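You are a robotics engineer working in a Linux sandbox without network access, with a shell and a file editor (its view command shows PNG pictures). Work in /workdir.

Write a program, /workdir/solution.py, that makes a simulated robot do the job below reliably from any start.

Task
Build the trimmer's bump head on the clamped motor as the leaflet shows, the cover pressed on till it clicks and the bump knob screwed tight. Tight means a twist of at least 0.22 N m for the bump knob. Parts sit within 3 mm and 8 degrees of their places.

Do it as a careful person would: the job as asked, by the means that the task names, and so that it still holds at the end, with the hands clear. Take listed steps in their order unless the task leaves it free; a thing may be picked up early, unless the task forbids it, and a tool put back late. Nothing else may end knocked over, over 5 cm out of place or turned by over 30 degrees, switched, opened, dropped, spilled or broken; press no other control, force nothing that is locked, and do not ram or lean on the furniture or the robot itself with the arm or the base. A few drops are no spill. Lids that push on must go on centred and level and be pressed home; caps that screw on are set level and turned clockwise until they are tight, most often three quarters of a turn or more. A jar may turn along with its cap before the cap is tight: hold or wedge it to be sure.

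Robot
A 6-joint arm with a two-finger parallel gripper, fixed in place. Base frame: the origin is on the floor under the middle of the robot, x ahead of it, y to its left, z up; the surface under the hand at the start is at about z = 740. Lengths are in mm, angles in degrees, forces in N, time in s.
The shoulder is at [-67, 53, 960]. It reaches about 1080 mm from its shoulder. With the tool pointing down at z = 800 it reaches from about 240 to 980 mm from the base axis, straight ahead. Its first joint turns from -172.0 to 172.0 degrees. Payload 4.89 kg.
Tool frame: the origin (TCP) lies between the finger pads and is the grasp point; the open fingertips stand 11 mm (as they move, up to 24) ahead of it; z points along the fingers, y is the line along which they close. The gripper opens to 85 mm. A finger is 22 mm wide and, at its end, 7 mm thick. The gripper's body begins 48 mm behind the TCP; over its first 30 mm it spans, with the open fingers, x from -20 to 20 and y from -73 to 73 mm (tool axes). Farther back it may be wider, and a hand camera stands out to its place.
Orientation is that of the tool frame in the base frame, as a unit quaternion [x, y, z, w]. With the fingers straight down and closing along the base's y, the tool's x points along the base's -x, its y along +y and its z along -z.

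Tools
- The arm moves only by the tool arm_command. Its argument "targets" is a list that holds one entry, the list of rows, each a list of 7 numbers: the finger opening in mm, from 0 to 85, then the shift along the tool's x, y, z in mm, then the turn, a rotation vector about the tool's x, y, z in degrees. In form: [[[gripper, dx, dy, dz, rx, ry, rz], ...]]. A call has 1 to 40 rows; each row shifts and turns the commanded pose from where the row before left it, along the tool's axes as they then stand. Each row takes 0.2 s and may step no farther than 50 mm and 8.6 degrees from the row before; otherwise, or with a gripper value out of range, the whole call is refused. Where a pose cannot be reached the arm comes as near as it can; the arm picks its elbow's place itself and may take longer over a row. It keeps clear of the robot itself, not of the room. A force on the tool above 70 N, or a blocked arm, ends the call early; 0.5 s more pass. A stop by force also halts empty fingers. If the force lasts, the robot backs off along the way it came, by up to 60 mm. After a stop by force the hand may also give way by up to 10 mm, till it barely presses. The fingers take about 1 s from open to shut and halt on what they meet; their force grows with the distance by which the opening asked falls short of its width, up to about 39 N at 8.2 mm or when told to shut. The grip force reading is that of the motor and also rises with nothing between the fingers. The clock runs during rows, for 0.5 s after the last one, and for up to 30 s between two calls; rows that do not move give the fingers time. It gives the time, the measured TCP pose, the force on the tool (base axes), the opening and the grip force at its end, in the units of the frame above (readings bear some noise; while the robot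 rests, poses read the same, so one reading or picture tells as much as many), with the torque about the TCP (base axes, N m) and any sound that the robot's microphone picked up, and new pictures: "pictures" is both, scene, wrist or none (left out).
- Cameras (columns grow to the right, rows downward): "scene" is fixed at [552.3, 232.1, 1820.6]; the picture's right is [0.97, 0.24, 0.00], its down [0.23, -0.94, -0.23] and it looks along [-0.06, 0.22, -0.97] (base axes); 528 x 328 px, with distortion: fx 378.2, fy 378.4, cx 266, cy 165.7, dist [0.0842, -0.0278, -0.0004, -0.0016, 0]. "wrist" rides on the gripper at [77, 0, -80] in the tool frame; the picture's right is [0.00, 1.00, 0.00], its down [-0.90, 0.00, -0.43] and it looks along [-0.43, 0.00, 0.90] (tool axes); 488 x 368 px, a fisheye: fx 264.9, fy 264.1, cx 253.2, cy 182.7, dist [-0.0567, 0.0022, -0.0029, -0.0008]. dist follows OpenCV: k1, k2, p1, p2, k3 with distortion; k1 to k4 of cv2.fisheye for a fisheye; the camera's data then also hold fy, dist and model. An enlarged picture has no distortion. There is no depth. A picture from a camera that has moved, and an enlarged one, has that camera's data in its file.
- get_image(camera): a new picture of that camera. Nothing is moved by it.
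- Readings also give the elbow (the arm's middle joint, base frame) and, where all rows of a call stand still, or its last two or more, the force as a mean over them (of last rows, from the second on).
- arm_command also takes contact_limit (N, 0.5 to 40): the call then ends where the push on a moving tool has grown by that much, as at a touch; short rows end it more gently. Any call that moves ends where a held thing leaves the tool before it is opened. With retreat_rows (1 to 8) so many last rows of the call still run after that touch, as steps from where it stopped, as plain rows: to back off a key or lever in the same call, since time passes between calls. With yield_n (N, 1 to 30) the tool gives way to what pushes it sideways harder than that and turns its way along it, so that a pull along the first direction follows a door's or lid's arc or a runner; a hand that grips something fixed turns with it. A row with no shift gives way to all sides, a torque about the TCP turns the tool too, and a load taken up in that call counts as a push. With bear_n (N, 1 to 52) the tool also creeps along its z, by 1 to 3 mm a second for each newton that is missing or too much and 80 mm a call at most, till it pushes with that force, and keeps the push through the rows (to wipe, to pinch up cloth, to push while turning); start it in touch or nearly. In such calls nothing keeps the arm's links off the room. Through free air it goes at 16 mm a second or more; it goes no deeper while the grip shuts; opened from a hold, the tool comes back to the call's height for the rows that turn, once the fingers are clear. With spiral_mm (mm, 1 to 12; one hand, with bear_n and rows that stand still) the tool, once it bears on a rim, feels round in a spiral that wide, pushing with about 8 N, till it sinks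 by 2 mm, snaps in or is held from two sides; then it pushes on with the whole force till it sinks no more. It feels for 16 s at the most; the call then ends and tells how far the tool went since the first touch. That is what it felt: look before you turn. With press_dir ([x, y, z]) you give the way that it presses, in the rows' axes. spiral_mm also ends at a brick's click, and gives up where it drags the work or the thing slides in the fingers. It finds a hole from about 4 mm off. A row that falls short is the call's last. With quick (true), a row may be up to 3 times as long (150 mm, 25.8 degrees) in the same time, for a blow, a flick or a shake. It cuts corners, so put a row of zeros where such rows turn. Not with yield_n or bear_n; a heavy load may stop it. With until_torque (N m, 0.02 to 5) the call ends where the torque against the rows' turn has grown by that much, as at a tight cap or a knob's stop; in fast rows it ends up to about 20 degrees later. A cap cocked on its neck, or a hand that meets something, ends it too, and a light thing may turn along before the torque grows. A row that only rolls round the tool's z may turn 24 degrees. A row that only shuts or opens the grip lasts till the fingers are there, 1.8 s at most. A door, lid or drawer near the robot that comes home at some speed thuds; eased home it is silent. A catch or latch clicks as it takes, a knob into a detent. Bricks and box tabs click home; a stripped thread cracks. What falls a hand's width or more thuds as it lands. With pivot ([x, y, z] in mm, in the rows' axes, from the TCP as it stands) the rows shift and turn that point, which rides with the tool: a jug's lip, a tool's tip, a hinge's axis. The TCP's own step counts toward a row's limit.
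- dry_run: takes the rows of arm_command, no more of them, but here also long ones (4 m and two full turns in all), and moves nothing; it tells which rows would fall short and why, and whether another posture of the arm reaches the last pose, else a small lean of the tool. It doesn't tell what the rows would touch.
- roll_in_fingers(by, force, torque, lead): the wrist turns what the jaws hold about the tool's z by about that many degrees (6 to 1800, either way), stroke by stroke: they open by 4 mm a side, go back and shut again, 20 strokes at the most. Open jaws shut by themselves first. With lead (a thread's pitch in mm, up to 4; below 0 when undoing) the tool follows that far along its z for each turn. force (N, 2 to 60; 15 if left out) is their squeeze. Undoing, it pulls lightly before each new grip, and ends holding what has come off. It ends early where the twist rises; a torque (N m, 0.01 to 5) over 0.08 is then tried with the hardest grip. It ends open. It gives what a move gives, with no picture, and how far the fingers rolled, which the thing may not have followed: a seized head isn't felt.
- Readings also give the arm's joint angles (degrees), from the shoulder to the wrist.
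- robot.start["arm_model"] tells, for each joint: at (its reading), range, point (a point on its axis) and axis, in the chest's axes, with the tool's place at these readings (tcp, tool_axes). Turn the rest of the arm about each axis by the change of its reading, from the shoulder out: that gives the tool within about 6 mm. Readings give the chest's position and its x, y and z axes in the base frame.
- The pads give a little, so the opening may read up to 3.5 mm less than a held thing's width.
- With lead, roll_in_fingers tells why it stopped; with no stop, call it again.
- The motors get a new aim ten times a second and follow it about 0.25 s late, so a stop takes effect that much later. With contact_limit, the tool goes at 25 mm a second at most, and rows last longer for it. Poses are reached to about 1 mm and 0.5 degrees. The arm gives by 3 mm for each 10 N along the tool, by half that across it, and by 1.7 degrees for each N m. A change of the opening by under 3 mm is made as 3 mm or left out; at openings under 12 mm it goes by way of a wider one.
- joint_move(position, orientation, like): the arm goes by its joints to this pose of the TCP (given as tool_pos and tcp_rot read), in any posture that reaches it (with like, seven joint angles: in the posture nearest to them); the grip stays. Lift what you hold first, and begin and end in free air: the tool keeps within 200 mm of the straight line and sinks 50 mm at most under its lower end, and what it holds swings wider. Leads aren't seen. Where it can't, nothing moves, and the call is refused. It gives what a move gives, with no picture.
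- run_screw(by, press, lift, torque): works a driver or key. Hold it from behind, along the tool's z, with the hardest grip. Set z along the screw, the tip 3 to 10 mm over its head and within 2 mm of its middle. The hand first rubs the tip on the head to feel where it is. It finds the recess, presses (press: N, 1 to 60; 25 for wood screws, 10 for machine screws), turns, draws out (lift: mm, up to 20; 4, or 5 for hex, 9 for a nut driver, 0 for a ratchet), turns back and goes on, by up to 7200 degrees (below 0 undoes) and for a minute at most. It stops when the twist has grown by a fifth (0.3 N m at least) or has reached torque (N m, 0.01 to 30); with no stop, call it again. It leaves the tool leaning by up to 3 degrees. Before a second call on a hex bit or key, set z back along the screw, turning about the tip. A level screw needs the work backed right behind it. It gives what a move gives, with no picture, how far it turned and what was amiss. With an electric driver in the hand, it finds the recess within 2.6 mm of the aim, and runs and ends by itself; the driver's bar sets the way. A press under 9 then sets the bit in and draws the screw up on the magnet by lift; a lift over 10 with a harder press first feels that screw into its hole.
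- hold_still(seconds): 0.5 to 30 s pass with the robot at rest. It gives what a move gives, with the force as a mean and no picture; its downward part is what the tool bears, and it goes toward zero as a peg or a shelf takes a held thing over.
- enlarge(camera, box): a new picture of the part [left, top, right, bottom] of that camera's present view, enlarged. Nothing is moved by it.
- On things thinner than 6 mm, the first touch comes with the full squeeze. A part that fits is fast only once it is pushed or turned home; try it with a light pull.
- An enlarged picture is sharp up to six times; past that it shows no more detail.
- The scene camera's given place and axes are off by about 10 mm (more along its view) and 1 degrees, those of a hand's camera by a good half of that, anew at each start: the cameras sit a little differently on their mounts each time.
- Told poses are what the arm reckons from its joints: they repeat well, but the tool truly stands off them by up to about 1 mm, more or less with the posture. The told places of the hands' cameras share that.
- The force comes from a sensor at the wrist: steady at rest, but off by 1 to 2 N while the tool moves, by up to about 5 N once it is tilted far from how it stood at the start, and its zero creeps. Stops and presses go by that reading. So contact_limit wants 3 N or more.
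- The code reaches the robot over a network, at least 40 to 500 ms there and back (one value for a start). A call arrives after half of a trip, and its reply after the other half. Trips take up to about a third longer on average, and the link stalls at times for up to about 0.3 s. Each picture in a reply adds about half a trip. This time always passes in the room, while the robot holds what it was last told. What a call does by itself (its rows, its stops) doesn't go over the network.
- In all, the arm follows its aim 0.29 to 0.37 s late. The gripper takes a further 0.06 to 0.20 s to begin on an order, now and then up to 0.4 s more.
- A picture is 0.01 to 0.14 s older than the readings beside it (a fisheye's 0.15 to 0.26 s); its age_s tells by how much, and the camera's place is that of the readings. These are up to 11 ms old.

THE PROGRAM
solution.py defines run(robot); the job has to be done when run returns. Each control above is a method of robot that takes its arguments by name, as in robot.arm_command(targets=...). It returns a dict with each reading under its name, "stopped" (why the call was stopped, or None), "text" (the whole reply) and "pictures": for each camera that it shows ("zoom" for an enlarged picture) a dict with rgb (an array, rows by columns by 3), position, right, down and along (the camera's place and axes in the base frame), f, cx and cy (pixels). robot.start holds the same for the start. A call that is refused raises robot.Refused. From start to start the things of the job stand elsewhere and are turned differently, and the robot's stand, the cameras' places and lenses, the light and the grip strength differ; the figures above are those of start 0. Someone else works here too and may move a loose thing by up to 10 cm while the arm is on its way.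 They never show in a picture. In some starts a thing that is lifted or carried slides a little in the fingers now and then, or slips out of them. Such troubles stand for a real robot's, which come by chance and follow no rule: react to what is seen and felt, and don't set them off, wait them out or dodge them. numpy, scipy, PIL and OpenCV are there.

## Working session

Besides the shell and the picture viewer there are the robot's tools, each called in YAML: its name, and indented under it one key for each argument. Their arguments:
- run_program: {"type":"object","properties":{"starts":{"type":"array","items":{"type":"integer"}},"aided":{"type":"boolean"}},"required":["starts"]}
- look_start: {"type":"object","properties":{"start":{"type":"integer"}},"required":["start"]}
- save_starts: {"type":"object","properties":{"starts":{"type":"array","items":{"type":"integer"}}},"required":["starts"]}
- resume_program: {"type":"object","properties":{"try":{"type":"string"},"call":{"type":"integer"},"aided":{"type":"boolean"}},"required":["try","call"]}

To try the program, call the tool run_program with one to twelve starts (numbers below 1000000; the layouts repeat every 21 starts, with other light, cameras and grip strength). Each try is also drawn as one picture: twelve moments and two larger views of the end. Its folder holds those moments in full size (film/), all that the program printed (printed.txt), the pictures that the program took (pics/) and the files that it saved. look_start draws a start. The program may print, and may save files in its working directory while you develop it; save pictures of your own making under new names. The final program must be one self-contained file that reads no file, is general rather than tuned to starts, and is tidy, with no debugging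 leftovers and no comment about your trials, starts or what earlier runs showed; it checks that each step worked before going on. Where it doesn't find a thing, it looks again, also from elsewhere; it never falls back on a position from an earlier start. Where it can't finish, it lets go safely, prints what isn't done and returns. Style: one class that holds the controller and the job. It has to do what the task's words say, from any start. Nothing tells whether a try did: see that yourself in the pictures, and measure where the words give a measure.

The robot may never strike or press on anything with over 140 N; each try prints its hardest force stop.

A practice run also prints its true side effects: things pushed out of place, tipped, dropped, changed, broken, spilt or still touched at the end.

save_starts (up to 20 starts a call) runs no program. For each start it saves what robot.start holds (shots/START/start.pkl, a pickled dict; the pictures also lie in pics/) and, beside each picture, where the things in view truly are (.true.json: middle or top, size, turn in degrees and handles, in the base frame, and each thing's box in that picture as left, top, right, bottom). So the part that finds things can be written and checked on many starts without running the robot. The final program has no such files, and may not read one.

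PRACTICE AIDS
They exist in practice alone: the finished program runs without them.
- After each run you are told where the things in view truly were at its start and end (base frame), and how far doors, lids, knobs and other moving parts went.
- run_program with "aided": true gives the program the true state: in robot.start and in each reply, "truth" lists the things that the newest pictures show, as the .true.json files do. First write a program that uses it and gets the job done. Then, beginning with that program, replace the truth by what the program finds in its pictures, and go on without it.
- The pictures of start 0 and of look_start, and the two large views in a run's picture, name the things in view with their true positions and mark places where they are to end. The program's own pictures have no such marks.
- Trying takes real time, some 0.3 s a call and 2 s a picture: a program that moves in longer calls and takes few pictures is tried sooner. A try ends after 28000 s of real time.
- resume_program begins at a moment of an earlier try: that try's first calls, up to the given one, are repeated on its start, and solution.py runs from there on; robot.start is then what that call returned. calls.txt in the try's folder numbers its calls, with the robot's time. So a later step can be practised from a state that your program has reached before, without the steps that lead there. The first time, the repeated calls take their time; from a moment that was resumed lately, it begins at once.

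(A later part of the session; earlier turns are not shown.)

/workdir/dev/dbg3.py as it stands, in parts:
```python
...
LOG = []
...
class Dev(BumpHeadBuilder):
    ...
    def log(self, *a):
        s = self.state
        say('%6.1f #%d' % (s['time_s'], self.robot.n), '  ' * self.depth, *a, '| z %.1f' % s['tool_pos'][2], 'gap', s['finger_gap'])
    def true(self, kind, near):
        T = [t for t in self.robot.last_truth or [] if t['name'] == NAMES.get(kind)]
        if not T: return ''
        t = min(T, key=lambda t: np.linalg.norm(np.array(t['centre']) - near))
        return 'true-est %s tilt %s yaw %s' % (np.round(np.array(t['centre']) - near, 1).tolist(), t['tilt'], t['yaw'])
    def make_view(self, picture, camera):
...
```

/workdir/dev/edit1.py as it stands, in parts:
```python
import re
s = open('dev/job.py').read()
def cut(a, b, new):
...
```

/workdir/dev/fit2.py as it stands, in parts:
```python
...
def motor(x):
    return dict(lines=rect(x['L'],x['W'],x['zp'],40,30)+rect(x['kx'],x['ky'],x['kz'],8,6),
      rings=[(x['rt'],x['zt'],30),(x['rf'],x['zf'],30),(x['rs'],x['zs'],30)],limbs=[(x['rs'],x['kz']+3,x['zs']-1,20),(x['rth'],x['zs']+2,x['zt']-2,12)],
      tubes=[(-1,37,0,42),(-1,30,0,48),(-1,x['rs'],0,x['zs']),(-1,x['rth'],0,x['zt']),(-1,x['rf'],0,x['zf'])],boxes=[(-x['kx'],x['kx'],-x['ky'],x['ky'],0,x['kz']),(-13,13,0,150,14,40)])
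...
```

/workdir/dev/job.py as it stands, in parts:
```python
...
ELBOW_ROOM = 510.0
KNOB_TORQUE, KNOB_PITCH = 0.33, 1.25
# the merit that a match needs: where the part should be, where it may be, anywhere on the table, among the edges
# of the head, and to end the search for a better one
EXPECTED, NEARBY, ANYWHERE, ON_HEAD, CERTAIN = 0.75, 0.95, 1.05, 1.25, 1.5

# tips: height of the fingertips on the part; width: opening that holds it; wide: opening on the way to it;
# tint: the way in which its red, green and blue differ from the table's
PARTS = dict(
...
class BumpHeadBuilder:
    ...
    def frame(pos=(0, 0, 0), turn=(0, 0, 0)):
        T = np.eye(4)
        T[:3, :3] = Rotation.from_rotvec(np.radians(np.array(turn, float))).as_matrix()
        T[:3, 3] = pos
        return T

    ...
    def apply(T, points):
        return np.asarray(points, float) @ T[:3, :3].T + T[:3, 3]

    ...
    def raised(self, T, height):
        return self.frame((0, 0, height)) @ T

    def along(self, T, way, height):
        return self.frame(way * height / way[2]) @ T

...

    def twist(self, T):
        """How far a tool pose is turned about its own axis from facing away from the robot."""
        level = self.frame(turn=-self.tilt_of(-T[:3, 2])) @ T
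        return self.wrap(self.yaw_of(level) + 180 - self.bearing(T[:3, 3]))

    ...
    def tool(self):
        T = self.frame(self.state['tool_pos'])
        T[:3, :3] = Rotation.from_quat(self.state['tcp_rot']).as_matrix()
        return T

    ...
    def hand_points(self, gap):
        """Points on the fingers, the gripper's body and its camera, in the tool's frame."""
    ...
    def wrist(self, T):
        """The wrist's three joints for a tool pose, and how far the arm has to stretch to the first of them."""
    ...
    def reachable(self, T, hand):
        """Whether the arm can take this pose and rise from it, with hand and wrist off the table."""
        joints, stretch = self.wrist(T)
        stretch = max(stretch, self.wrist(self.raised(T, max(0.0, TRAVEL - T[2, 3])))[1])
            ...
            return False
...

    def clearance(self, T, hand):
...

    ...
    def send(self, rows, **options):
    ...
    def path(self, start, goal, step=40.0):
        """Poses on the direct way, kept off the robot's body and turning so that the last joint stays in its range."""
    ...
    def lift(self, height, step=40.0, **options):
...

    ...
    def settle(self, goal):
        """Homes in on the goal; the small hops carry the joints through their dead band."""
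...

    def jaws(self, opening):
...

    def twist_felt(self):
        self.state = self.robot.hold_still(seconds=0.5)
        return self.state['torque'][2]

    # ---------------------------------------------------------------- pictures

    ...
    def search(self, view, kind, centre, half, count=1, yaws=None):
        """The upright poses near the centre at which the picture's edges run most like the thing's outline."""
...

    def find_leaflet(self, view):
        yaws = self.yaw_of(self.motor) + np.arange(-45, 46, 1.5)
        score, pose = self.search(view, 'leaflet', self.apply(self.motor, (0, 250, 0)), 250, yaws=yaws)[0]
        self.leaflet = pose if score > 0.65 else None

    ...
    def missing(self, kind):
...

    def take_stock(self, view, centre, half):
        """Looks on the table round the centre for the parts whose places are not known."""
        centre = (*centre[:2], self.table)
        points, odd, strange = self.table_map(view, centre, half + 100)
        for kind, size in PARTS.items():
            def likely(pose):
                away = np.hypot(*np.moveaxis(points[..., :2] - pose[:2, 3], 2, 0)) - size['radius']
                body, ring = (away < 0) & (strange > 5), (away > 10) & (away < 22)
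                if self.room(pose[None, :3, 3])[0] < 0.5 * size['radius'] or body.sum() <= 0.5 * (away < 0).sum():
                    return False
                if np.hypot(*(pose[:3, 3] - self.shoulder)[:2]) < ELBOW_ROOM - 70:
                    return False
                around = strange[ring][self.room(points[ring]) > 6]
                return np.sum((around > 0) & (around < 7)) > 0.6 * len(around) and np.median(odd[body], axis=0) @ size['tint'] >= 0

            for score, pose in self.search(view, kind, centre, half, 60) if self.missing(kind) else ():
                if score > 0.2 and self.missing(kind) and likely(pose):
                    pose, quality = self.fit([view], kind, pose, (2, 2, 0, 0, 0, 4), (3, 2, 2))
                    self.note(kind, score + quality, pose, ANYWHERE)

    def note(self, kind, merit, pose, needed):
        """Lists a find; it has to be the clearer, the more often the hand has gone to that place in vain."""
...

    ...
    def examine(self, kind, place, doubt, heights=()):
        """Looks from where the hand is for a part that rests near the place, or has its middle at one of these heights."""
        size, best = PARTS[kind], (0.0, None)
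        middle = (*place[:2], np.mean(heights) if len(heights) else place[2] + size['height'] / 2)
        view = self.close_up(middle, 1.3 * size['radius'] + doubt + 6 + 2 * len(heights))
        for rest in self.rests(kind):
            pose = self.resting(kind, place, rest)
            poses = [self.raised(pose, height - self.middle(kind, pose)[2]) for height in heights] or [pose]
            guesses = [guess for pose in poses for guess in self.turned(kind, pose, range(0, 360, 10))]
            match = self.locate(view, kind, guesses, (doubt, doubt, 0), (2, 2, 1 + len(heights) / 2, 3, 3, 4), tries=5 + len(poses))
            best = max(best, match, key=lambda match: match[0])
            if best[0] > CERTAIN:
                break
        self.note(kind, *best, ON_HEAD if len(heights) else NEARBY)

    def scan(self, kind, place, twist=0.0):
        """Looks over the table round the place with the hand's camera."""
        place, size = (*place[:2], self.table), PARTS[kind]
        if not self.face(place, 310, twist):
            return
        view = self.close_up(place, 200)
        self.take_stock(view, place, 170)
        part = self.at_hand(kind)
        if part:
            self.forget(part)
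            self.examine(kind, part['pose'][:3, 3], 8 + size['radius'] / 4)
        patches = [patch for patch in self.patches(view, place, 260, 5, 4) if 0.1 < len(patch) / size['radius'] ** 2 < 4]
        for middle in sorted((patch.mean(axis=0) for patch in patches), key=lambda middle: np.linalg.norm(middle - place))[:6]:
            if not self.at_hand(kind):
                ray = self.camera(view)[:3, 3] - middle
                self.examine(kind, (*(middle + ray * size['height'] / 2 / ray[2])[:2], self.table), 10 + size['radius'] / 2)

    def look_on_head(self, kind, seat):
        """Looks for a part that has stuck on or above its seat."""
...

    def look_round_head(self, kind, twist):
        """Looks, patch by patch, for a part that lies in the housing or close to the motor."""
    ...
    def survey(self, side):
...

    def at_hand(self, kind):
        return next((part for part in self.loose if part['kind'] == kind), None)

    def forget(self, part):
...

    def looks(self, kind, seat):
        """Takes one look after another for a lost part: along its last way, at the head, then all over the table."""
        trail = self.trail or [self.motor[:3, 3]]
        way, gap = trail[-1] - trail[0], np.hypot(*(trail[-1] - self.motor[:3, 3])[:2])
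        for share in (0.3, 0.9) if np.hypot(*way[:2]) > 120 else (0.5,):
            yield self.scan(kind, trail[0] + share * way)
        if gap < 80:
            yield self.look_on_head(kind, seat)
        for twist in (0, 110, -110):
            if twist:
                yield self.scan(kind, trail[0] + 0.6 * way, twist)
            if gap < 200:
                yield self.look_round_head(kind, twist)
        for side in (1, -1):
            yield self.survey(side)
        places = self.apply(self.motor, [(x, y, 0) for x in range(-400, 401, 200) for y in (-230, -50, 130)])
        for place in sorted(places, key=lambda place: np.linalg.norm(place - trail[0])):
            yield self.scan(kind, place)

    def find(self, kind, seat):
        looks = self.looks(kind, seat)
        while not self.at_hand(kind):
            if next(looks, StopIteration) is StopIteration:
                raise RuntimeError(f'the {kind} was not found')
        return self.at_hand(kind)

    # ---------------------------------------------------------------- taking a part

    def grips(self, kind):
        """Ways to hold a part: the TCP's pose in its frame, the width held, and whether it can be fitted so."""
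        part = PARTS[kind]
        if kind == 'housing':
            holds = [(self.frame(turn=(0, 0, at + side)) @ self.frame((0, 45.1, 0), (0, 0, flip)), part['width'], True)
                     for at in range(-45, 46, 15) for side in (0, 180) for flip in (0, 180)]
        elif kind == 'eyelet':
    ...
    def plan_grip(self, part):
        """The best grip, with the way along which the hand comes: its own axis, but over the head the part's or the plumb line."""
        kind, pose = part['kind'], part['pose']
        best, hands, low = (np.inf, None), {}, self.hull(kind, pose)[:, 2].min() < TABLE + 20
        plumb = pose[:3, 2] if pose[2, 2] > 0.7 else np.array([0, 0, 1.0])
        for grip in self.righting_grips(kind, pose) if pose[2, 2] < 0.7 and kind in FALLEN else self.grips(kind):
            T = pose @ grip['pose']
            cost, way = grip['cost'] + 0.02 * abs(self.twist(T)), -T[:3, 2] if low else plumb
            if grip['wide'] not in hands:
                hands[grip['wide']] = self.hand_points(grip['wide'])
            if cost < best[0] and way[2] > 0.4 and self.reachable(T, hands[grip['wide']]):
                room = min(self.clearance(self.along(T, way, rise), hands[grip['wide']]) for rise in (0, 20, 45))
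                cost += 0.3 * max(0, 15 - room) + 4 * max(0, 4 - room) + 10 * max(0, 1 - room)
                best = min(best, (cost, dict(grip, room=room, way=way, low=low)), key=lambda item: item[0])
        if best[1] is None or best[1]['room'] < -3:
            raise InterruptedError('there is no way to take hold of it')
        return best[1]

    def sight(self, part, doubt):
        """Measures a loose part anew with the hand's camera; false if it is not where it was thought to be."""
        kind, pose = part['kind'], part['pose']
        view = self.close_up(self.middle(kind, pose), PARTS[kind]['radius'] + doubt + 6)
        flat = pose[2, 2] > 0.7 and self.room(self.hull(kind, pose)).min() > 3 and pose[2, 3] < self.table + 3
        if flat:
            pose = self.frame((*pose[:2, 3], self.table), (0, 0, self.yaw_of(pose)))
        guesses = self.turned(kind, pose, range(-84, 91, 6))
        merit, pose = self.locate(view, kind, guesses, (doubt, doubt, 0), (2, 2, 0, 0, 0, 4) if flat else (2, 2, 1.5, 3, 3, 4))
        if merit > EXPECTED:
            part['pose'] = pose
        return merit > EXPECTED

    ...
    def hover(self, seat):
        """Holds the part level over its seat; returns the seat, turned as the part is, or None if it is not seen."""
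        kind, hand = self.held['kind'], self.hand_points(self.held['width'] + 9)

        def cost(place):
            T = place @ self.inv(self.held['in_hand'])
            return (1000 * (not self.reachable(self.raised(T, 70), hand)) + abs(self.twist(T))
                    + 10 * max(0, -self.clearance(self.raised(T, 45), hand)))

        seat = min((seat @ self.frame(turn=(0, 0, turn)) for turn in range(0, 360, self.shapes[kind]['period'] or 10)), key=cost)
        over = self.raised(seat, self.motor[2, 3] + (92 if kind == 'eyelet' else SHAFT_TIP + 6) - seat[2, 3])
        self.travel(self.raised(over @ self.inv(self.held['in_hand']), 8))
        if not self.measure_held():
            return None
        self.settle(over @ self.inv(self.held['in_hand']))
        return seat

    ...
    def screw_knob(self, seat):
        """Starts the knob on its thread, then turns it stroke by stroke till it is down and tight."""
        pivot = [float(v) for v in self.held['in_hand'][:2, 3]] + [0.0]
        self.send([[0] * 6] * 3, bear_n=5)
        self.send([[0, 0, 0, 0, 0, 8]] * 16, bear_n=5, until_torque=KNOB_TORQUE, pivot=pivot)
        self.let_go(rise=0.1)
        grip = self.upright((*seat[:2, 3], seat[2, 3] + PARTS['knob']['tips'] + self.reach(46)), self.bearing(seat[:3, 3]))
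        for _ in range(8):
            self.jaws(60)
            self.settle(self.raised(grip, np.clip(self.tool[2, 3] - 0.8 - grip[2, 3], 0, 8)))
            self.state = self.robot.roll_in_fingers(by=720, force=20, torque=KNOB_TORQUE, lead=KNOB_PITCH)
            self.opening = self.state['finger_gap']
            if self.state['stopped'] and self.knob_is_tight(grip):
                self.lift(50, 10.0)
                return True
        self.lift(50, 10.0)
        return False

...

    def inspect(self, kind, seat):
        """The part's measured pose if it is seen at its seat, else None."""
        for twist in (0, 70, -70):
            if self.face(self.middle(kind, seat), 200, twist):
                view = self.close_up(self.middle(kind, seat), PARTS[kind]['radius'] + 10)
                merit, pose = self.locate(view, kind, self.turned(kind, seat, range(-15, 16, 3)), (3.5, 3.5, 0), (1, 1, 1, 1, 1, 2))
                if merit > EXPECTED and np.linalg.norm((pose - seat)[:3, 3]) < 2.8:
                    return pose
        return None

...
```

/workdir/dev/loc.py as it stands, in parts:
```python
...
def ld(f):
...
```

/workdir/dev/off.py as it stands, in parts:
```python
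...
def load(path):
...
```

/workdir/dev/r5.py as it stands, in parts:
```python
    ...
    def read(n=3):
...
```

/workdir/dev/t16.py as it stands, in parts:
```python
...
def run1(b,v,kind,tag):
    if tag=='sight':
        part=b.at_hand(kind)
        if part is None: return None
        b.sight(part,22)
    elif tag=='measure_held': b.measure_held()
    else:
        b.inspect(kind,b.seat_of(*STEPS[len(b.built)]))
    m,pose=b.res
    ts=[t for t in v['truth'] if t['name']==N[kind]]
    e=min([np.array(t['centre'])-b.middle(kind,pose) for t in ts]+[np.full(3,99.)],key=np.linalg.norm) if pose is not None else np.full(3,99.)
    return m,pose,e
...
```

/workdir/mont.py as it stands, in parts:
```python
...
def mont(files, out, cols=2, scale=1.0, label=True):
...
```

```bash
cd /workdir; python3 - <<'E'
import re,glob
for p in sorted(glob.glob('runs/018_start*')+glob.glob('runs/020_start*')):
    L=open(p+'/log.txt').read().split('\n')
    a=[l for l in L if 'measure_held knob' in l][-1]; z=[l for l in L if 'inspect knob' in l][-1]
    y=lambda l: float(re.search(r'yaw (\S+)',l)[1])
    t=[re.search(r'tight (\w+) (\d+) (\[.*?\])',l).groups() for l in L if ' tight ' in l]
    g=lambda k,pat:[re.search(pat,l)[1] for l in L if 'lowered '+k in l][-1]
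    pat=r'\[\S+ \S+ (\S+) '
    ins=lambda k:[re.search(r'moved \[\S+ \S+ (\S+)\] tilt (\d+)',l).groups() for l in L if 'inspect '+k in l][-1]
    print(p[-2:],'past %4.0f'%((y(a)-y(z)+90)%360-90),'checks',len(t),t[0][1],t[0][2][-22:],'|',*['%s %s/%s'%(k[:3],*ins(k)) for k in ('spring','collar','spool','cover','knob')])
E
```

```text
52 past   17 checks 1 52 .52, 0.53, 0.56, 0.63] | spr -0.4/1 col 0.7/0 spo 1.1/1 cov 0.7/0 kno 0.1/0
53 past   17 checks 1 32 0.46, 0.51, 0.53, 0.6] | spr -0.4/1 col 0.6/0 spo 0.8/1 cov 0.5/0 kno -0.2/0
54 past   16 checks 1 32 .39, 0.43, 0.45, 0.57] | spr -0.1/1 col 0.5/0 spo 2.1/0 cov 0.9/0 kno 0.4/0
55 past   11 checks 1 32 .35, 0.36, 0.39, 0.42] | spr -0.1/1 col 0.1/0 spo 1.6/0 cov 0.1/0 kno -0.1/0
56 past   14 checks 1 52 0.4, 0.42, 0.49, 0.49] | spr -0.6/2 col -0.2/0 spo 0.6/1 cov 0.4/0 kno -0.0/0
57 past   13 checks 1 42 .33, 0.36, 0.44, 0.46] | spr -0.5/1 col 0.4/0 spo 0.9/1 cov 0.3/0 kno -0.2/0
58 past   13 checks 1 47 0.35, 0.38, 0.5, 0.53] | spr -0.4/1 col 0.3/0 spo 1.0/1 cov 0.4/0 kno -0.1/0
59 past   15 checks 1 32 0.39, 0.39, 0.48, 0.5] | spr 0.8/2 col 0.3/0 spo 1.2/1 cov 0.7/0 kno 0.2/0
60 past   20 checks 1 17 0.35, 0.39, 0.39, 0.7] | spr -0.2/1 col -0.2/0 spo 0.8/1 cov 0.6/0 kno 0.1/0
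61 past   16 checks 1 27 .38, 0.45, 0.45, 0.54] | spr -0.3/1 col -0.2/0 spo 0.6/1 cov 0.1/0 kno -0.1/0
73 past   24 checks 1 42 .56, 0.56, 0.62, 0.67] | spr -0.2/0 col 0.3/0 spo 0.1/0 cov 0.8/0 kno -1.0/0
74 past   22 checks 1 22 0.49, 0.52, 0.56, 0.7] | spr -0.1/1 col -0.2/0 spo -0.6/0 cov 0.0/0 kno -1.4/1
75 past   16 checks 1 17 .38, 0.41, 0.45, 0.54] | spr -1.0/2 col 0.0/0 spo -0.3/0 cov 0.3/0 kno -1.1/0
76 past   22 checks 1 27 .49, 0.56, 0.58, 0.63] | spr -0.2/0 col 0.4/0 spo 0.2/0 cov 0.9/0 kno -1.1/0
77 past    9 checks 1 32 .34, 0.41, 0.44, 0.44] | spr -0.2/1 col 0.3/0 spo -0.2/0 cov 0.6/0 kno -0.8/0
78 past   18 checks 1 7 .33, 0.36, 0.36, 0.49] | spr -0.6/1 col 0.0/0 spo -0.2/0 cov 0.5/0 kno -1.6/0
79 past   18 checks 5 52 0.34, 0.36, 0.4, 0.43] | spr -0.4/1 col -0.1/0 spo -0.4/0 cov 0.3/0 kno -0.7/1
80 past   17 checks 1 22 0.45, 0.48, 0.5, 0.53] | spr -0.9/1 col 0.2/0 spo -0.0/0 cov 0.7/0 kno -1.0/1
81 past  150 checks 6 52 .13, 0.13, 0.14, 0.15] | spr -0.2/1 col 0.0/0 spo 0.1/0 cov 0.7/0 kno -1.4/0
82 past   22 checks 1 17 .46, 0.57, 0.58, 0.75] | spr -0.8/1 col -0.0/0 spo -0.5/0 cov -0.2/0 kno -1.4/1
```

```bash
cd /workdir; sed -n '/#107 .*install eyelet/,/#465 .*install eyelet/p' runs/020_start75/log.txt | sed 's/  */ /g; s/true-est/e/; s/ | z.*//; s/\.0\([],]\)/\1/g' | cut -d' ' -f3- | cut -c1-175 | grep -v "> None$" | head -75
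```

```text
#126 note examine eyelet v48 m 0.94 tilt 90 [340, 661, 748] e [104.6, -35.6, 62.5] tilt 0 yaw -1.0
#127 note examine eyelet v49 m 0.90 tilt 89 [340, 583, 748] e [104.9, 42.4, 62.4] tilt 0 yaw -1.0
#128 note examine eyelet v50 m 0.83 tilt 87 [340, 583, 748] e [105.1, 42.4, 62.3] tilt 0 yaw -1.0
#130 note examine eyelet v52 m 0.81 tilt 86 [457, 582, 748] e [-12.4, 42.8, 62.1] tilt 0 yaw -1.0
#145 note examine eyelet v64 m 0.79 tilt 90 [382, 627, 801] e [63.3, -2.1, 8.6] tilt 0 yaw -1.0
#149 note examine eyelet v68 m 0.83 tilt 92 [464, 664, 747] e [-19.1, -38.9, 62.6] tilt 0 yaw -1.0
#152 note examine eyelet v71 m 1.10 tilt 97 [464, 585, 747] e [-18.9, 40.4, 62.6] tilt 0 yaw -1.0
#152 grip eyelet twist -55 lean -7 room -2.0 proper False
#158 sight eyelet v72 m 0.10 moved [19.9, -20.8, -0.1] tilt 96 e [-33.8, 57.2, 54.7] tilt 20 yaw -1.0
#158 sight -> False
#158 pick -> False
#165 note examine eyelet v76 m 0.89 tilt 88 [435, 735, 748] e [10.2, -110.1, 62] tilt 0 yaw 0.0
#179 note examine eyelet v88 m 1.01 tilt 90 [340, 661, 748] e [104.8, -36, 62.3] tilt 0 yaw 0.0
#179 grip eyelet twist 23 lean 40 room -0.9 proper False
['out of reach, approached as far as the arm can: row 10 (row 10: joint 3 at its end (1 is at the shoulder)'] [346.6, 710.2, 897.1] F [0.3, 0.3, -1.3] gap 30.0
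['out of reach, approached as far as the arm can: row 1 (row 1: joint 3 at its end (1 is at the shoulder)'] [345.2, 710, 891.6] F [0, 1, -1] gap 30.0
['out of reach, approached as far as the arm can: row 1 (row 1: joint 3 at its end (1 is at the shoulder)'] [344.3, 709.7, 886.7] F [0.2, 1.7, -0.7] gap 30.0
['out of reach, approached as far as the arm can: row 1 (row 1: joint 3 at its end (1 is at the shoulder)'] [344, 710.5, 882.5] F [0.1, 0.6, -0.7] gap 30.0
['out of reach, approached as far as the arm can: row 3 (row 3: joint 3 at its end (1 is at the shoulder)'] [343.2, 709, 895.6] F [-0.2, 1.2, -1.2] gap 30.0
#194 note examine eyelet v95 m 0.76 tilt 89 [676, 564, 748] e [-230.8, 60.7, 62] tilt 0 yaw 0.0
#205 note examine eyelet v104 m 1.03 tilt 90 [340, 661, 748] e [104.5, -36, 62.3] tilt 0 yaw 0.0
#206 note examine eyelet v105 m 0.81 tilt 88 [340, 583, 748] e [105, 42.1, 62.3] tilt 0 yaw 0.0
#207 note examine eyelet v106 m 0.91 tilt 91 [340, 583, 748] e [104.8, 41.7, 62.5] tilt 0 yaw 0.0
#209 note examine eyelet v108 m 0.92 tilt 91 [458, 583, 748] e [-12.9, 42.2, 62.3] tilt 0 yaw 0.0
#210 note examine eyelet v109 m 0.87 tilt 90 [458, 583, 748] e [-13.2, 42.1, 62.4] tilt 0 yaw 0.0
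#230 note examine eyelet v127 m 1.07 tilt 97 [464, 585, 748] e [-19, 40, 62] tilt 0 yaw 0.0
#231 note examine eyelet v128 m 1.17 tilt 94 [464, 585, 748] e [-19.3, 40.3, 62.4] tilt 0 yaw 0.0
#231 grip eyelet twist -55 lean 6 room -2.0 proper False
#235 sight eyelet v129 m 0.45 moved [14.1, -3.7, -0.2] tilt 96 e [-33.4, 43.9, 62.6] tilt 0 yaw 0.0
#235 sight -> False
#235 pick -> False
#244 note examine eyelet v136 m 0.91 tilt 90 [678, 569, 748] e [-232.6, 56.3, 61.9] tilt 0 yaw 0.0
#255 note examine eyelet v145 m 0.87 tilt 90 [346, 661, 747] e [98.7, -35.9, 62.8] tilt 0 yaw 0.0
#256 note examine eyelet v146 m 0.89 tilt 96 [340, 582, 747] e [104.7, 42.6, 62.6] tilt 0 yaw 0.0
#257 note examine eyelet v147 m 1.00 tilt 87 [340, 583, 747] e [104.5, 42.1, 62.7] tilt 0 yaw 0.0
#257 grip eyelet twist 26 lean -3 room -1.4 proper False
#261 sight eyelet v148 m 0.91 moved [-0.8, -4.5, 0.4] tilt 86 e [105.4, 46.6, 62.3] tilt 0 yaw 0.0
#261 grip eyelet twist -64 lean -6 room -2.0 proper False
#264 sight eyelet v149 m 0.69 moved [-8.3, 6.1, 0.4] tilt 86 e [113.6, 40.5, 61.9] tilt 0 yaw 0.0
#264 sight -> False
#264 pick -> False
#284 note examine eyelet v165 m 1.14 tilt 89 [341, 661, 748] e [104.5, -35.6, 62.3] tilt 0 yaw 0.0
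#284 grip eyelet twist 23 lean 39 room -0.9 proper False
['out of reach, approached as far as the arm can: row 10 (row 10: joint 3 at its end (1 is at the shoulder)'] [346.3, 710.9, 896.8] F [-0.3, 1, -0.5] gap 30.0
['out of reach, approached as far as the arm can: row 1 (row 1: joint 3 at its end (1 is at the shoulder)'] [344.6, 710.6, 886.6] F [-0.2, 1.1, -0.2] gap 30.0
['out of reach, approached as far as the arm can: row 1 (row 1: joint 3 at its end (1 is at the shoulder)'] [343.2, 710.9, 877] F [-0.4, 1.2, -0.3] gap 30.0
['out of reach, approached as far as the arm can: row 1 (row 1: joint 3 at its end (1 is at the shoulder)'] [342.9, 711.6, 873.3] F [-0.8, 1.3, 0] gap 30.0
['out of reach, approached as far as the arm can: row 3 (row 3: joint 3 at its end (1 is at the shoulder)'] [342.1, 710.1, 886.2] F [-0.5, 1.1, -0.8] gap 30.0
#310 note examine eyelet v181 m 0.92 tilt 90 [347, 664, 750] e [98.5, -38.8, 60] tilt 0 yaw 0.0
#311 note examine eyelet v182 m 0.81 tilt 90 [340, 582, 748] e [104.9, 42.5, 62.5] tilt 0 yaw 0.0
#312 note examine eyelet v183 m 0.89 tilt 87 [340, 583, 748] e [105.1, 42.5, 62.2] tilt 0 yaw 0.0
#314 note examine eyelet v185 m 0.79 tilt 89 [458, 582, 748] e [-12.9, 42.8, 62.5] tilt 0 yaw 0.0
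#328 note examine eyelet v197 m 0.87 tilt 90 [379, 627, 801] e [65.6, -1.6, 8.9] tilt 0 yaw 0.0
#329 note examine eyelet v198 m 0.80 tilt 91 [379, 627, 801] e [66, -1.8, 9.1] tilt 0 yaw 0.0
#332 note examine eyelet v201 m 0.76 tilt 91 [464, 664, 748] e [-18.9, -38.6, 62.5] tilt 0 yaw 0.0
#333 note examine eyelet v202 m 0.83 tilt 89 [464, 664, 748] e [-18.6, -38.8, 62.3] tilt 0 yaw 0.0
#334 note examine eyelet v203 m 0.79 tilt 90 [387, 577, 750] e [57.5, 48.3, 59.9] tilt 0 yaw 0.0
#335 note examine eyelet v204 m 1.08 tilt 83 [464, 584, 747] e [-18.8, 40.6, 62.5] tilt 0 yaw 0.0
#336 note examine eyelet v205 m 1.12 tilt 89 [465, 584, 747] e [-19.9, 40.7, 62.6] tilt 0 yaw 0.0
#341 note examine eyelet v209 m 0.77 tilt 90 [424, 684, 746] e [21.2, -58.6, 64.5] tilt 0 yaw 0.0
#354 note examine eyelet v221 m 0.84 tilt 90 [340, 666, 748] e [105.3, -41.2, 62.5] tilt 0 yaw 0.0
#355 note examine eyelet v222 m 0.94 tilt 93 [340, 668, 748] e [105.1, -42.6, 62.3] tilt 0 yaw 0.0
#356 note examine eyelet v223 m 1.09 tilt 90 [340, 589, 747] e [105.2, 36.4, 62.5] tilt 0 yaw 0.0
#357 note examine eyelet v224 m 0.90 tilt 90 [340, 589, 748] e [105.2, 36.4, 62.4] tilt 0 yaw 0.0
#375 note take_stock eyelet v225 m 1.66 tilt 0 [264, 819, 748] e [-0.5, -0.9, 0.2] tilt 0 yaw 34.0
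#379 sight eyelet v226 m 1.88 moved [-0.4, -0.7, 0] tilt 0 e [-0.1, -0.2, 0.2] tilt 0 yaw 34.0
#381 sight eyelet v227 m 1.82 moved [0.3, -0.2, 0] tilt 0 e [-0.4, 0, 0.2] tilt 0 yaw 34.0
#394 measure_held eyelet v228 m 1.34 moved [0.1, -0.6, 0.3] tilt 0 e [-1, 1, 0.1] tilt 0 yaw -1.0
['stopped in row 21: touch'] [356.1, 625.8, 841.3] F [0.6, 2.2, 2.4] gap 12.2
['stopped in row 20: touch'] [355.6, 625.3, 841.6] F [-0.2, 1.2, 1.9] gap 12.2
['stopped in row 20: touch'] [355.7, 626.7, 841.8] F [0.3, 1.2, 1.7] gap 12.2
['stopped in row 20: touch'] [355.7, 626.7, 841.5] F [1, 0.7, 1.9] gap 12.2
['stopped in row 19: touch'] [355.7, 626, 841.4] F [0.1, 1.6, 1.4] gap 12.2
['stopped in row 8: touch'] [354.6, 625, 854.6] F [-1.6, 1.2, 2.5] gap 12.2
['stopped in row 19: touch'] [355.7, 625.2, 841.5] F [-0.9, 1.6, 1.7] gap 12.2
```

```bash
cd /workdir; F='s/  */ /g; s/true-est/e/; s/\.0\([],]\)/\1/g'; sed -n '1,/#126 /p' runs/020_start75/log.txt | sed "$F" | cut -c1-175 | grep -v "take_stock -> \|examine eyelet -> " | tail -22; echo ...; sed -n '/#394 /,/#465 .*install eyelet/p' runs/020_start75/log.txt | sed "$F" | cut -c1-175 | tail -14
```

```text
 97.3 #64 measure_held housing v23 m 1.68 moved [0.2, -0.5, -0.4] tilt 0 e [-0.7, 0.1, 0.3] tilt 0 yaw -1.0 | z 918.4 gap 5.3
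 97.3 #64 measure_held housing v23 m 1.68 moved [-0, -0, 0.1] tilt 0 e [-0.6, 0.2, 0.2] tilt 0 yaw -1.0 | z 918.4 gap 5.3
 #72 ['stopped in row 24: touch'] [432.5, 593.3, 836.3] F [-0.6, 1.5, 1.7] gap 5.3
 119.2 #73 measure_held housing v24 m 1.62 moved [-0.2, -0.5, 0.7] tilt 0 e [-0.4, 0.3, 0.5] tilt 0 yaw -1.0 | z 836.3 gap 5.3
 119.2 #73 measure_held housing v24 m 1.63 moved [-0, -0, 0] tilt 0 e [-0.4, 0.3, 0.5] tilt 0 yaw -1.0 | z 836.3 gap 5.3
 119.2 #73 lowered housing True [-0.5 0.0 -0.1 | -0.3 -0.2 -0.2] | z 836.3 gap 5.3
 127.1 #78 inspect housing v25 m 1.81 moved [0.5, 0.2, -0.3] tilt 0 e [-0.3, -0, 0.7] tilt 0 yaw -1.0 | z 908.7 gap 84.7
 127.1 #78 install housing -> None | z 908.7 gap 84.7
 133.9 #82 sight eyelet v26 m 1.91 moved [-0.2, -0.5, 0] tilt 0 e [-0.1, 0, 0.2] tilt 0 yaw 32.0 | z 834.1 gap 24.3
 137.2 #84 sight eyelet v27 m 0.20 moved [-10.3, 3.1, 0] tilt 0 e [34.3, 39.9, 0.2] tilt 0 yaw 54.0 | z 790.0 gap 24.3
 137.2 #84 sight -> False | z 790.0 gap 24.3
 137.2 #84 pick -> False | z 790.0 gap 24.3
 141.8 #87 sight eyelet v28 m 1.90 moved [-0.4, -0.7, 0] tilt 0 e [-0.1, -0.3, 0.2] tilt 0 yaw 54.0 | z 834.4 gap 24.3
 145.2 #89 sight eyelet v29 m 1.71 moved [0.1, 0.1, 0] tilt 0 e [-0.2, -0.4, 0.2] tilt 0 yaw 54.0 | z 790.1 gap 24.3
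 159.1 #98 measure_held eyelet v30 m 1.49 moved [0.4, -1, 0.3] tilt 0 e [-0.6, 0.3, 0.4] tilt 1 yaw -1.0 | z 870.2 gap 12.2
 167.1 #101 measure_held eyelet v31 m 1.18 moved [0.1, -0.3, -0.4] tilt 0 e [-1.5, 0.3, 0.7] tilt 0 yaw -2.0 | z 830.3 gap 12.2
 167.1 #101 lowered eyelet True [0.9 0.4 -1.5 | 0.0 0.4 -0.7] | z 830.3 gap 12.2
 175.9 #107 inspect eyelet v32 m 1.76 moved [-0.9, 1, 0.4] tilt 0 e [-0.7, -0.3, 0.8] tilt 0 yaw -1.0 | z 909.8 gap 85.1
 175.9 #107 install eyelet -> None | z 909.8 gap 85.1
 178.2 #115 scan eyelet -> None | z 939.7 gap 85.1
 188.7 #117 look_on_head eyelet -> None | z 940.7 gap 85.1
 195.8 #126 note examine eyelet v48 m 0.94 tilt 90 [340, 661, 748] e [104.6, -35.6, 62.5] tilt 0 yaw -1.0 | z 915.4 gap 85.1
...
 #409 ['stopped in row 20: touch'] [355.7, 626.7, 841.8] F [0.3, 1.2, 1.7] gap 12.2
 #417 ['stopped in row 20: touch'] [355.7, 626.7, 841.5] F [1, 0.7, 1.9] gap 12.2
 #422 ['stopped in row 19: touch'] [355.7, 626, 841.4] F [0.1, 1.6, 1.4] gap 12.2
 #425 ['stopped in row 8: touch'] [354.6, 625, 854.6] F [-1.6, 1.2, 2.5] gap 12.2
 #434 ['stopped in row 19: touch'] [355.7, 625.2, 841.5] F [-0.9, 1.6, 1.7] gap 12.2
 #440 ['stopped in row 20: touch'] [355.8, 625.9, 841.4] F [-1, 2.1, 1.8] gap 12.2
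 #443 ['stopped in row 19: touch'] [355.9, 627.7, 841.7] F [-0.4, 1.5, 1.1] gap 12.2
 #451 ['stopped in row 19: touch'] [355.6, 626.3, 841.7] F [0.6, 1.8, 1.2] gap 12.2
 #456 ['stopped in row 14: touch'] [353, 626.2, 847.7] F [0.2, 2.1, 1.9] gap 12.2
 #459 ['stopped in row 27: touch'] [354.4, 625, 831.4] F [-1, 2, 1.9] gap 12.2
 696.0 #460 measure_held eyelet v229 m 1.36 moved [0.5, -0.4, -0.2] tilt 1 e [-1.5, 0.3, 0.5] tilt 0 yaw -1.0 | z 831.4 gap 12.2
 696.0 #460 lowered eyelet True [-0.6 -0.0 -0.3 | 0.4 0.7 0.2] | z 831.4 gap 12.2
 704.8 #465 inspect eyelet v230 m 1.77 moved [-0.6, 0.3, 0.4] tilt 0 e [-0.4, -0, 0.8] tilt 0 yaw 0.0 | z 910.5 gap 85.1
 704.8 #465 install eyelet -> None | z 910.5 gap 85.1
```

```bash
cd /workdir; python3 - <<'E'
import cv2,glob,sys
sys.path.insert(0,'.')
from mont import mont
ims=[cv2.imread(glob.glob('runs/020_start75/fit_%03d_*'%i)[0]) for i in (71,88,128,147,165,223)]
mont(ims,'v/a.png',3)
E
```

```text
(no output)
```

View /workdir/v/a.png

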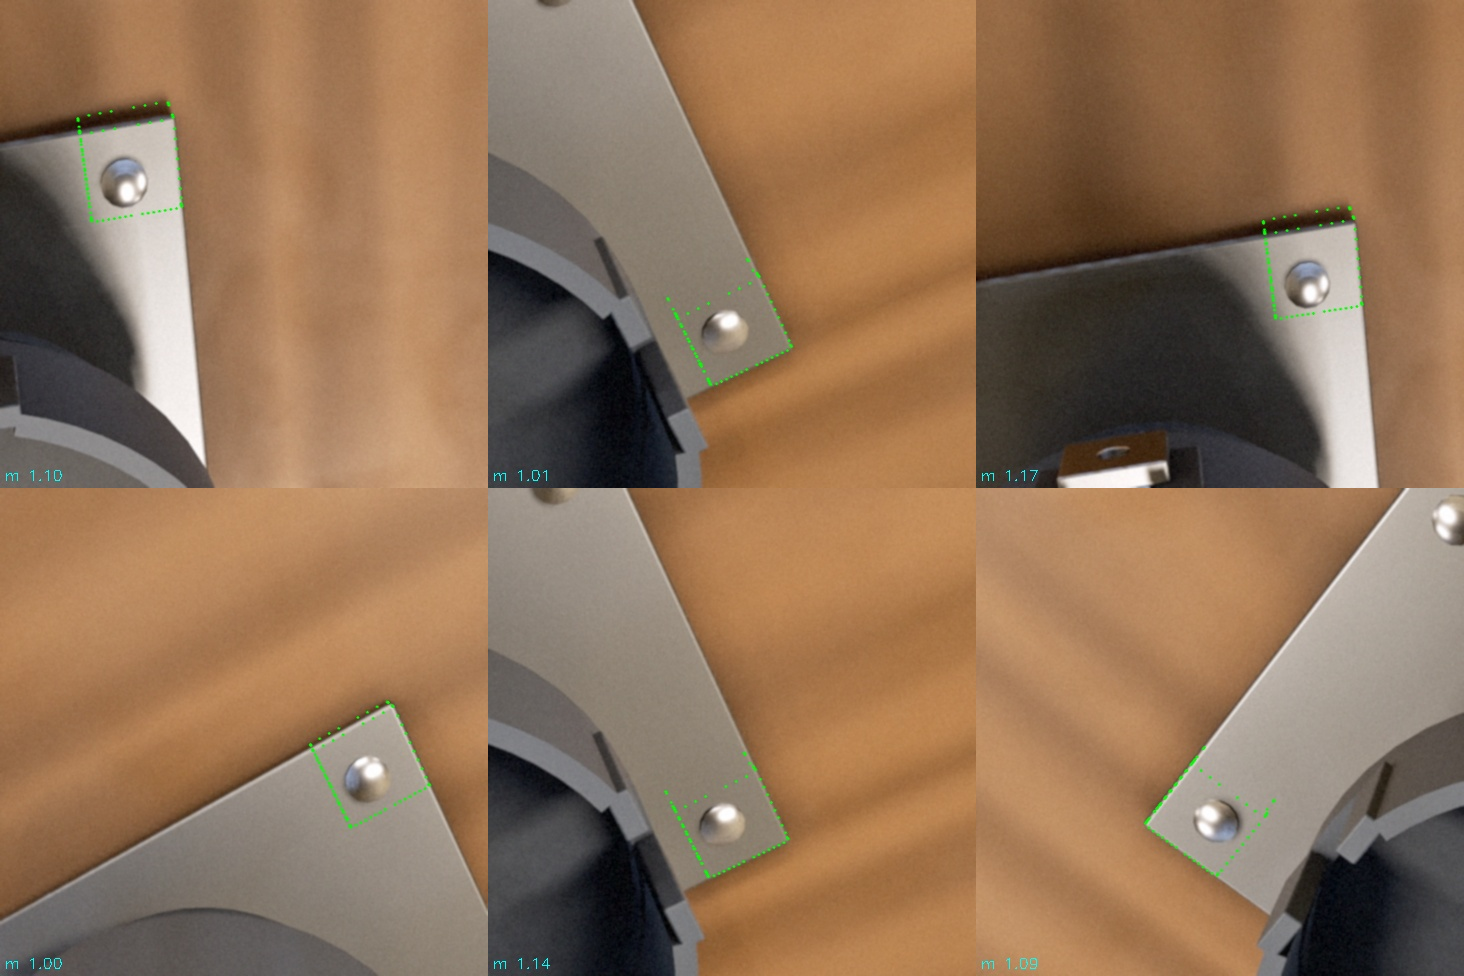

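```bash
cd /workdir; export OMP_NUM_THREADS=1 OPENBLAS_NUM_THREADS=1; timeout 570 python3 dev/t20.py 019 eyelet,spring,collar,spool 2>&1 | cut -c1-420
```

```text
eyelet TRUE 63:34=1.68(0/0,2) 64:39=1.79(0/180,1) 70:32=1.78(0/0,1) 70:73=1.79(0/180,2) 70:77=1.80(0/180,1) 71:35=1.74(89/90,2) 71:90=1.84(0/0,2) 71:96=1.67(0/0,2) 72:34=1.69(0/0,2)
   false 71:68=1.02(90) 70:60=0.89(89) 70:44=0.83(89) 70:45=0.71(88) 70:56=0.68(89) 66:40=0.65(90) 70:71=0.62(89) 64:36=0.59(89) 0.6s
spring TRUE 63:44=1.10(94/90,3) 63:47=1.07(91/90,2) 68:63=1.21(90/90,4) 68:68=1.15(91/90,2) 68:69=1.18(91/90,1) 68:73=0.97(92/90,3) 68:74=0.96(92/90,2) 68:78=1.08(90/90,3) 68:83=1.17(90/90,2) 68:84=0.91(91/90,2) 68:88=1.02(89/90,2) 68:89=0.99(92/90,3) 68:94=1.05(89/90,2) 68:98=1.07(89/90,3)
   false 66:77=0.81(90) 66:61=0.51(82) 68:47=0.50(86) 68:46=0.45(2) 72:50=0.42(4) 69:44=0.39(1) 68:80=0.36(2) 69:94=0.34(90) 0.5s
collar TRUE 63:60=1.83(1/0,5) 70:128=1.81(0/0,1) 72:64=1.81(0/0,2)
   false 63:151=0.96(3) 63:74=0.87(78) 63:69=0.86(101) 63:120=0.76(91) 63:168=0.70(88) 63:170=0.62(90) 63:163=0.50(92) 63:149=0.49(90) 0.2s
spool TRUE 68:124=1.85(178/180,3) 69:149=1.78(0/0,2) 69:166=1.83(0/0,1) 69:197=1.82(0/0,2) 69:228=1.78(0/0,1) 70:136=1.62(0/0,1) 70:143=1.37(128/131,4) 70:249=1.52(120/131,3) 70:259=1.36(127/131,4) 70:264=1.54(178/180,2) 71:115=1.56(0/0,1)
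   false 69:256=0.85(68) 64:257=0.80(80) 69:190=0.71(149) 64:286=0.66(91) 70:235=0.63(100) 70:184=0.60(89) 69:142=0.50(68) 70:205=0.41(98) 3.9s
```

```bash
cd /workdir; export OMP_NUM_THREADS=1 OPENBLAS_NUM_THREADS=1; python3 - <<'E'
import sys; sys.path.insert(0,'dev')
from loc import *
np.set_printoptions(suppress=True,precision=1)
s=pickle.load(open('shots/0/start.pkl','rb')); m=s['arm_model']
for k in m: print(k,m[k])
b,v=ld('runs/020_start75/view_088.pkl'); b.shoulder=v['shoulder']
r=b.__class__.examine
class F(BumpHeadBuilder):
    def close_up(self,*a): return v
b.__class__=F; b.loose=[p for p in b.loose if p['kind']!='eyelet']
b.examine('eyelet',(340,661,742),10) 
print([p['kind'] for p in b.loose])
p=b.loose.pop(); g=b.plan_grip(p); T=p['pose']@g['pose']; print(T); T=b.along(T,g['way'],70)
J,st=b.wrist(T); print(T[:3,3],J,st,b.twist(T),b.shoulder)
E
```

```text
at [67.5, 5.78, 0.0, 98.71, 104.5, 90.01, 67.51]
range [[-170.0, 170.0], [-95.0, 112.0], [0.0, 0.0], [2.0, 164.0], [-66.0, 273.0], [-170.0, 170.0], [-175.0, 175.0]]
point [[60.0, 0.0, 0.0], [-67.5, 52.8, 0.0], [-67.5, 52.8, 0.0], [69.9, 42.2, 422.8], [215.1, 392.9, 324.7], [97.8, 441.5, 324.7], [136.1, 533.9, 224.8]]
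axis [[0.0, 0.0, 1.0], [-0.9239, 0.3827, 0.0], [0.0, 0.0, 0.0], [-0.9239, 0.3827, 0.0], [0.9239, -0.3827, 0.0], [-0.3827, -0.9239, -0.0001], [0.0002, 0.0001, -1.0]]
slides [False, False, False, False, False, False, False]
tcp [136.1, 533.9, 82.7]
tool_axes [[-1.0, 0.0001, -0.0002], [0.0001, 1.0, 0.0001], [0.0002, 0.0001, -1.0]]
['cover', 'spool', 'knob', 'collar', 'spring', 'eyelet']
[[  0.   -1.   -0.  340.4]
 [ -0.8  -0.   -0.6 670.9]
 [  0.6   0.   -0.8 766.2]
 [  0.    0.    0.    1. ]]
[340.7 728.9 836.2] [[ 427.   752.4 1082.4]
 [ 306.6  811.2 1082.4]
 [ 341.7  883.2 1022.6]] 845.966998510293 21.199582662302703 [ 60.    0.1 960. ]
```

```bash
cd /workdir; python3 - <<'E'
s=open('dev/job.py').read()
def rep(a,b,n=1):
    global s
    assert s.count(a)==n,(a,s.count(a))
    s=s.replace(a,b)
rep('''KNOB_TORQUE, KNOB_PITCH = 0.33, 1.25
# the merit that a match needs: where the part should be, where it may be, anywhere on the table, among the edges
# of the head, and to end the search for a better one
EXPECTED, NEARBY, ANYWHERE, ON_HEAD, CERTAIN = 0.75, 0.95, 1.05, 1.25, 1.5
''','''KNOB_PITCH, KNOB_SNUG, KNOB_TIGHT = 1.25, 0.33, 0.45
# the merit that a match needs where the part should be, upright on the open table, and to end the search for a better one
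EXPECTED, ON_TABLE, CERTAIN = 0.75, 1.05, 1.5
''')
rep("pose, ANYWHERE)","pose, ON_TABLE)")
rep("self.note(kind, *best, ON_HEAD if len(heights) else NEARBY)","self.note(kind, *best, size['stray'])")
rep("# tint: the way in which its red, green and blue differ from the table's","# tint: the way in which its red, green and blue differ from the table's; stray: merit needed where it may have fallen")
for k,v in dict(cover=1.25,housing=1.25,spool=1.25,knob=1.0,eyelet=1.3,collar=1.25,spring=0.9).items():
    a=s.index("    %s=dict(radius"%k); b=s.index(")),\n",a)
    s=s[:b]+"), stray=%s),\n"%v+s[b+4:]
# knob
rep("until_torque=KNOB_TORQUE","until_torque=KNOB_SNUG")
a=s.index("        for _ in range(8):\n            self.jaws(60)"); b=s.index("    def inspect(")
s=s[:a]+'''        tight = False
        for _ in range(8):
            rise = np.clip(self.tool[2, 3] - 0.8 - grip[2, 3], 0, 8)
            self.jaws(60)
            self.settle(self.raised(grip, rise))
            self.state = self.robot.roll_in_fingers(by=720, force=20, torque=KNOB_SNUG, lead=KNOB_PITCH)
            self.opening = self.state['finger_gap']
            tight = bool(self.state['stopped'] or not rise) and self.tighten_knob(grip)
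            if tight:
                break
        self.lift(50, 10.0)
        return tight

    def tighten_knob(self, grip):
        """Turns the knob on with the hardest grip; true once it has borne well over the twist asked for three times."""
        self.settle(grip @ self.frame(turn=(0, 0, -60)))
        self.state = self.robot.hold_still(seconds=0.5)
        zero, borne = self.state['torque'][2], 0
        self.jaws(0)
        for _ in range(15):
            self.send([[0, 0, 0, 0, 0, 2]] * 4)
            borne += self.state['torque'][2] - zero > KNOB_TIGHT
            if borne == 3:
                break
        self.jaws(60)
        return borne == 3

'''+s[b:]
rep('''    def twist_felt(self):
        self.state = self.robot.hold_still(seconds=0.5)
        return self.state['torque'][2]

''','')
# symmetric poses
rep('''    def twist(self, T):''','''    def alike(self, kind, pose):
        """The poses in which the part looks and fits just as in this one."""
        return [pose @ self.frame(turn=(0, 0, turn)) for turn in range(0, 360, self.shapes[kind]['period'] or 10)]

    def twist(self, T):''')
rep("seat = min((seat @ self.frame(turn=(0, 0, turn)) for turn in range(0, 360, self.shapes[kind]['period'] or 10)), key=cost)","seat = min(self.alike(kind, seat), key=cost)")
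rep('''        if merit > EXPECTED:
            part['pose'] = pose
''','''        if merit > EXPECTED:
            part['pose'] = min(self.alike(kind, pose), key=lambda T: np.linalg.norm(T - part['pose']))
''')
# find all that are missing
rep('''        self.take_stock(view, place, 170)
        part = self.at_hand(kind)
        if part:
            self.forget(part)
''','''        self.take_stock(view, place, 170)
        if not self.missing(kind):
            part = self.listed(kind)[-1]
            self.forget(part)
''')
rep("            if not self.at_hand(kind):","            if self.missing(kind):",2)
rep('''    def at_hand(self, kind):
        return next((part for part in self.loose if part['kind'] == kind), None)
''','''    def listed(self, kind):
        return [part for part in self.loose if part['kind'] == kind]
''')
a=s.index("    def looks(self"); b=s.index("    # ---------------------------------------------------------------- taking a part")
s=s[:a]+'''    def looks(self, kind, seat):
        """Takes one look after another for a lost part: along its last way, at the head, then all over the table."""
        first, last = (self.trail or [seat[:3, 3]])[0], (self.trail or [seat[:3, 3]])[-1]
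        way, gap = last - first, np.hypot(*(last - self.motor[:3, 3])[:2])
        if self.trail:
            for share in (0.3, 0.9) if np.hypot(*way[:2]) > 120 else (0.5,):
                yield self.scan(kind, first + share * way)
            if gap < 80:
                yield self.look_on_head(kind, seat)
            for twist in (0, 110, -110):
                if twist:
                    yield self.scan(kind, first + 0.6 * way, twist)
                if gap < 200:
                    yield self.look_round_head(kind, twist)
        for side in (1, -1):
            yield self.survey(side)
        places = self.apply(self.motor, [(x, y, 0) for x in range(-400, 401, 200) for y in (-230, -50, 130)])
        for place in sorted(places, key=lambda place: np.linalg.norm(place - first)):
            yield self.scan(kind, place)

    def find(self, kind, seat):
        looks = self.looks(kind, seat)
        while self.missing(kind):
            if next(looks, StopIteration) is StopIteration:
                raise RuntimeError(f'the {kind} was not found')
        return self.listed(kind)[-1]

'''+s[b:]
rep('''            if grip['wide'] not in hands:
                hands[grip['wide']] = self.hand_points(grip['wide'])
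            if cost < best[0] and way[2] > 0.4 and self.reachable(T, hands[grip['wide']]):
                room = min(self.clearance(self.along(T, way, rise), hands[grip['wide']]) for rise in (0, 20, 45))
''','''            if grip['wide'] not in hands:
                hands[grip['wide']] = self.hand_points(grip['wide'])
            hand = hands[grip['wide']]
            if cost < best[0] and way[2] > 0.4 and all(self.reachable(self.along(T, way, rise), hand) for rise in (0, 75)):
                room = min(self.clearance(self.along(T, way, rise), hand) for rise in (0, 20, 45))
''')
open('dev/job.py','w').write(s)
s=open('dev/dbg3.py').read()
a=s.index("    def twist_felt"); b=s.index("    def find_leaflet")
s=s[:a]+'''    def send(self, rows, **o):
        r = super().send(rows, **o); LOG.append(self.state['torque'][2]); return r
    def tighten_knob(self, g):
        del LOG[:]; r = super().tighten_knob(g); self.log('tight', r, len(LOG), LOG[-16:]); return r
'''+s[b:]
open('dev/dbg3.py','w').write(s)
for f in ('t16.py',):
    s=open('dev/'+f).read(); s=s.replace("part=b.at_hand(kind)\n        if part is None: return None","part=(b.listed(kind) or [None])[0]\n        if part is None: return None\n        b.forget(part)"); open('dev/'+f,'w').write(s)
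E
grep -n "at_hand\|KNOB_TORQUE\|NEARBY\|ON_HEAD" dev/job.py dev/dbg3.py dev/drop.py; sed -n 20,45p dev/job.py; cat dev/summ.py
```

```text
WRIST_BACK, WRIST_LINK, WRIST_SIDE, WRIST_RADIUS, ARM_REACH = 242.0, 100.0, 134.0, 62.0, 806.0
ELBOW_ROOM = 510.0
KNOB_PITCH, KNOB_SNUG, KNOB_TIGHT = 1.25, 0.33, 0.45
# the merit that a match needs where the part should be, upright on the open table, and to end the search for a better one
EXPECTED, ON_TABLE, CERTAIN = 0.75, 1.05, 1.5

# tips: height of the fingertips on the part; width: opening that holds it; wide: opening on the way to it;
# tint: the way in which its red, green and blue differ from the table's; stray: merit needed where it may have fallen
PARTS = dict(
    cover=dict(radius=52.6, height=19.0, tips=9.5, width=49.0, wide=62.0, tint=(1, 1, 1), stray=1.25),
    housing=dict(radius=47.5, height=36.0, tips=23.0, width=5.2, wide=20.0, tint=(-1, -1, 0), stray=1.25),
    spool=dict(radius=38.0, height=46.0, tips=27.0, width=36.8, wide=52.0, tint=(-1, -1, 0), stray=1.25),
    knob=dict(radius=23.0, height=25.0, tips=4.0, width=45.8, wide=58.0, tint=(1, -1, 0), stray=1.0),
    eyelet=dict(radius=10.5, height=16.5, tips=7.0, width=12.0, wide=24.0, tint=(0, 0, 0), stray=1.3),
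    collar=dict(radius=12.0, height=8.0, tips=1.5, width=23.9, wide=36.0, tint=(0, 1, -1), stray=1.25),
    spring=dict(radius=9.6, height=21.5, tips=8.0, width=19.6, wide=32.0, tint=(0, -1, 1), stray=0.9),
)
# the height on a part, and the width, at which it is taken when it has fallen over
FALLEN = dict(spool=(11.0, 75.5), knob=(9.0, 45.8), eyelet=(10.0, 12.0), collar=(4.5, 23.9), spring=(12.0, 19.6))
# the leaflet's order, with each part's place in the motor's frame
STEPS = [('housing', (0, 0, 50)), ('eyelet', (45.3, 0, 61)), ('eyelet', (-45.3, 0, 61)), ('spring', (0, 0, 59)),
         ('collar', (0, 0, 81)), ('spool', (0, 0, 55)), ('cover', (0, 0, 80)), ('knob', (0, 0, 101))]


class BumpHeadBuilder:
    def __init__(self, robot):
import sys,re,glob
for p in sorted(glob.glob('runs/%s_start*'%sys.argv[1])):
    L=open(p+'/log.txt').read().split('\n')
    out=[]; n=0; lows=[]
    for l in L:
        if "touch']" in l: n+=1
        m=re.search(r'lowered (\w+) (\w+) \[(\S+) (\S+) (\S+)',l)
        if m: out.append('%s%s:%d'%(m[1][:3],'' if m[2]=='True' else '!FAIL',n)); n=0
        if 'set_down ->' in l: out.append('SD'); n=0
        if 'left the tool' in l: out.append('SLIP')
        m=re.search(r'(sight|measure_held|inspect) (\w+) v(\d+) m (\S+)',l)
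        if m and float(m[4])<1.05: lows.append('%s/%s/v%s/%s'%(m[1][:4],m[2][:3],m[3],m[4]))
        m=re.search(r'tight (\w+ \d+ \[.*?\])',l)
        if m: out.append('T:'+m[1])
        if 'strokes' in l: out.append('r'+re.search(r'strokes: (\d+)',l)[1])
    print(p.split('start')[1],*out); print('      low',*lows)
```

```bash
cd /workdir; cp dev/job.py dev/job_v6.py; cat dev/job.py dev/dbg3.py > solution.py; python3 -c "import ast;ast.parse(open('solution.py').read())"; rm -rf runs/00[0-9]_start*/view_* runs/01[0-4]_start*/view_*
```

```text
(no output)
```

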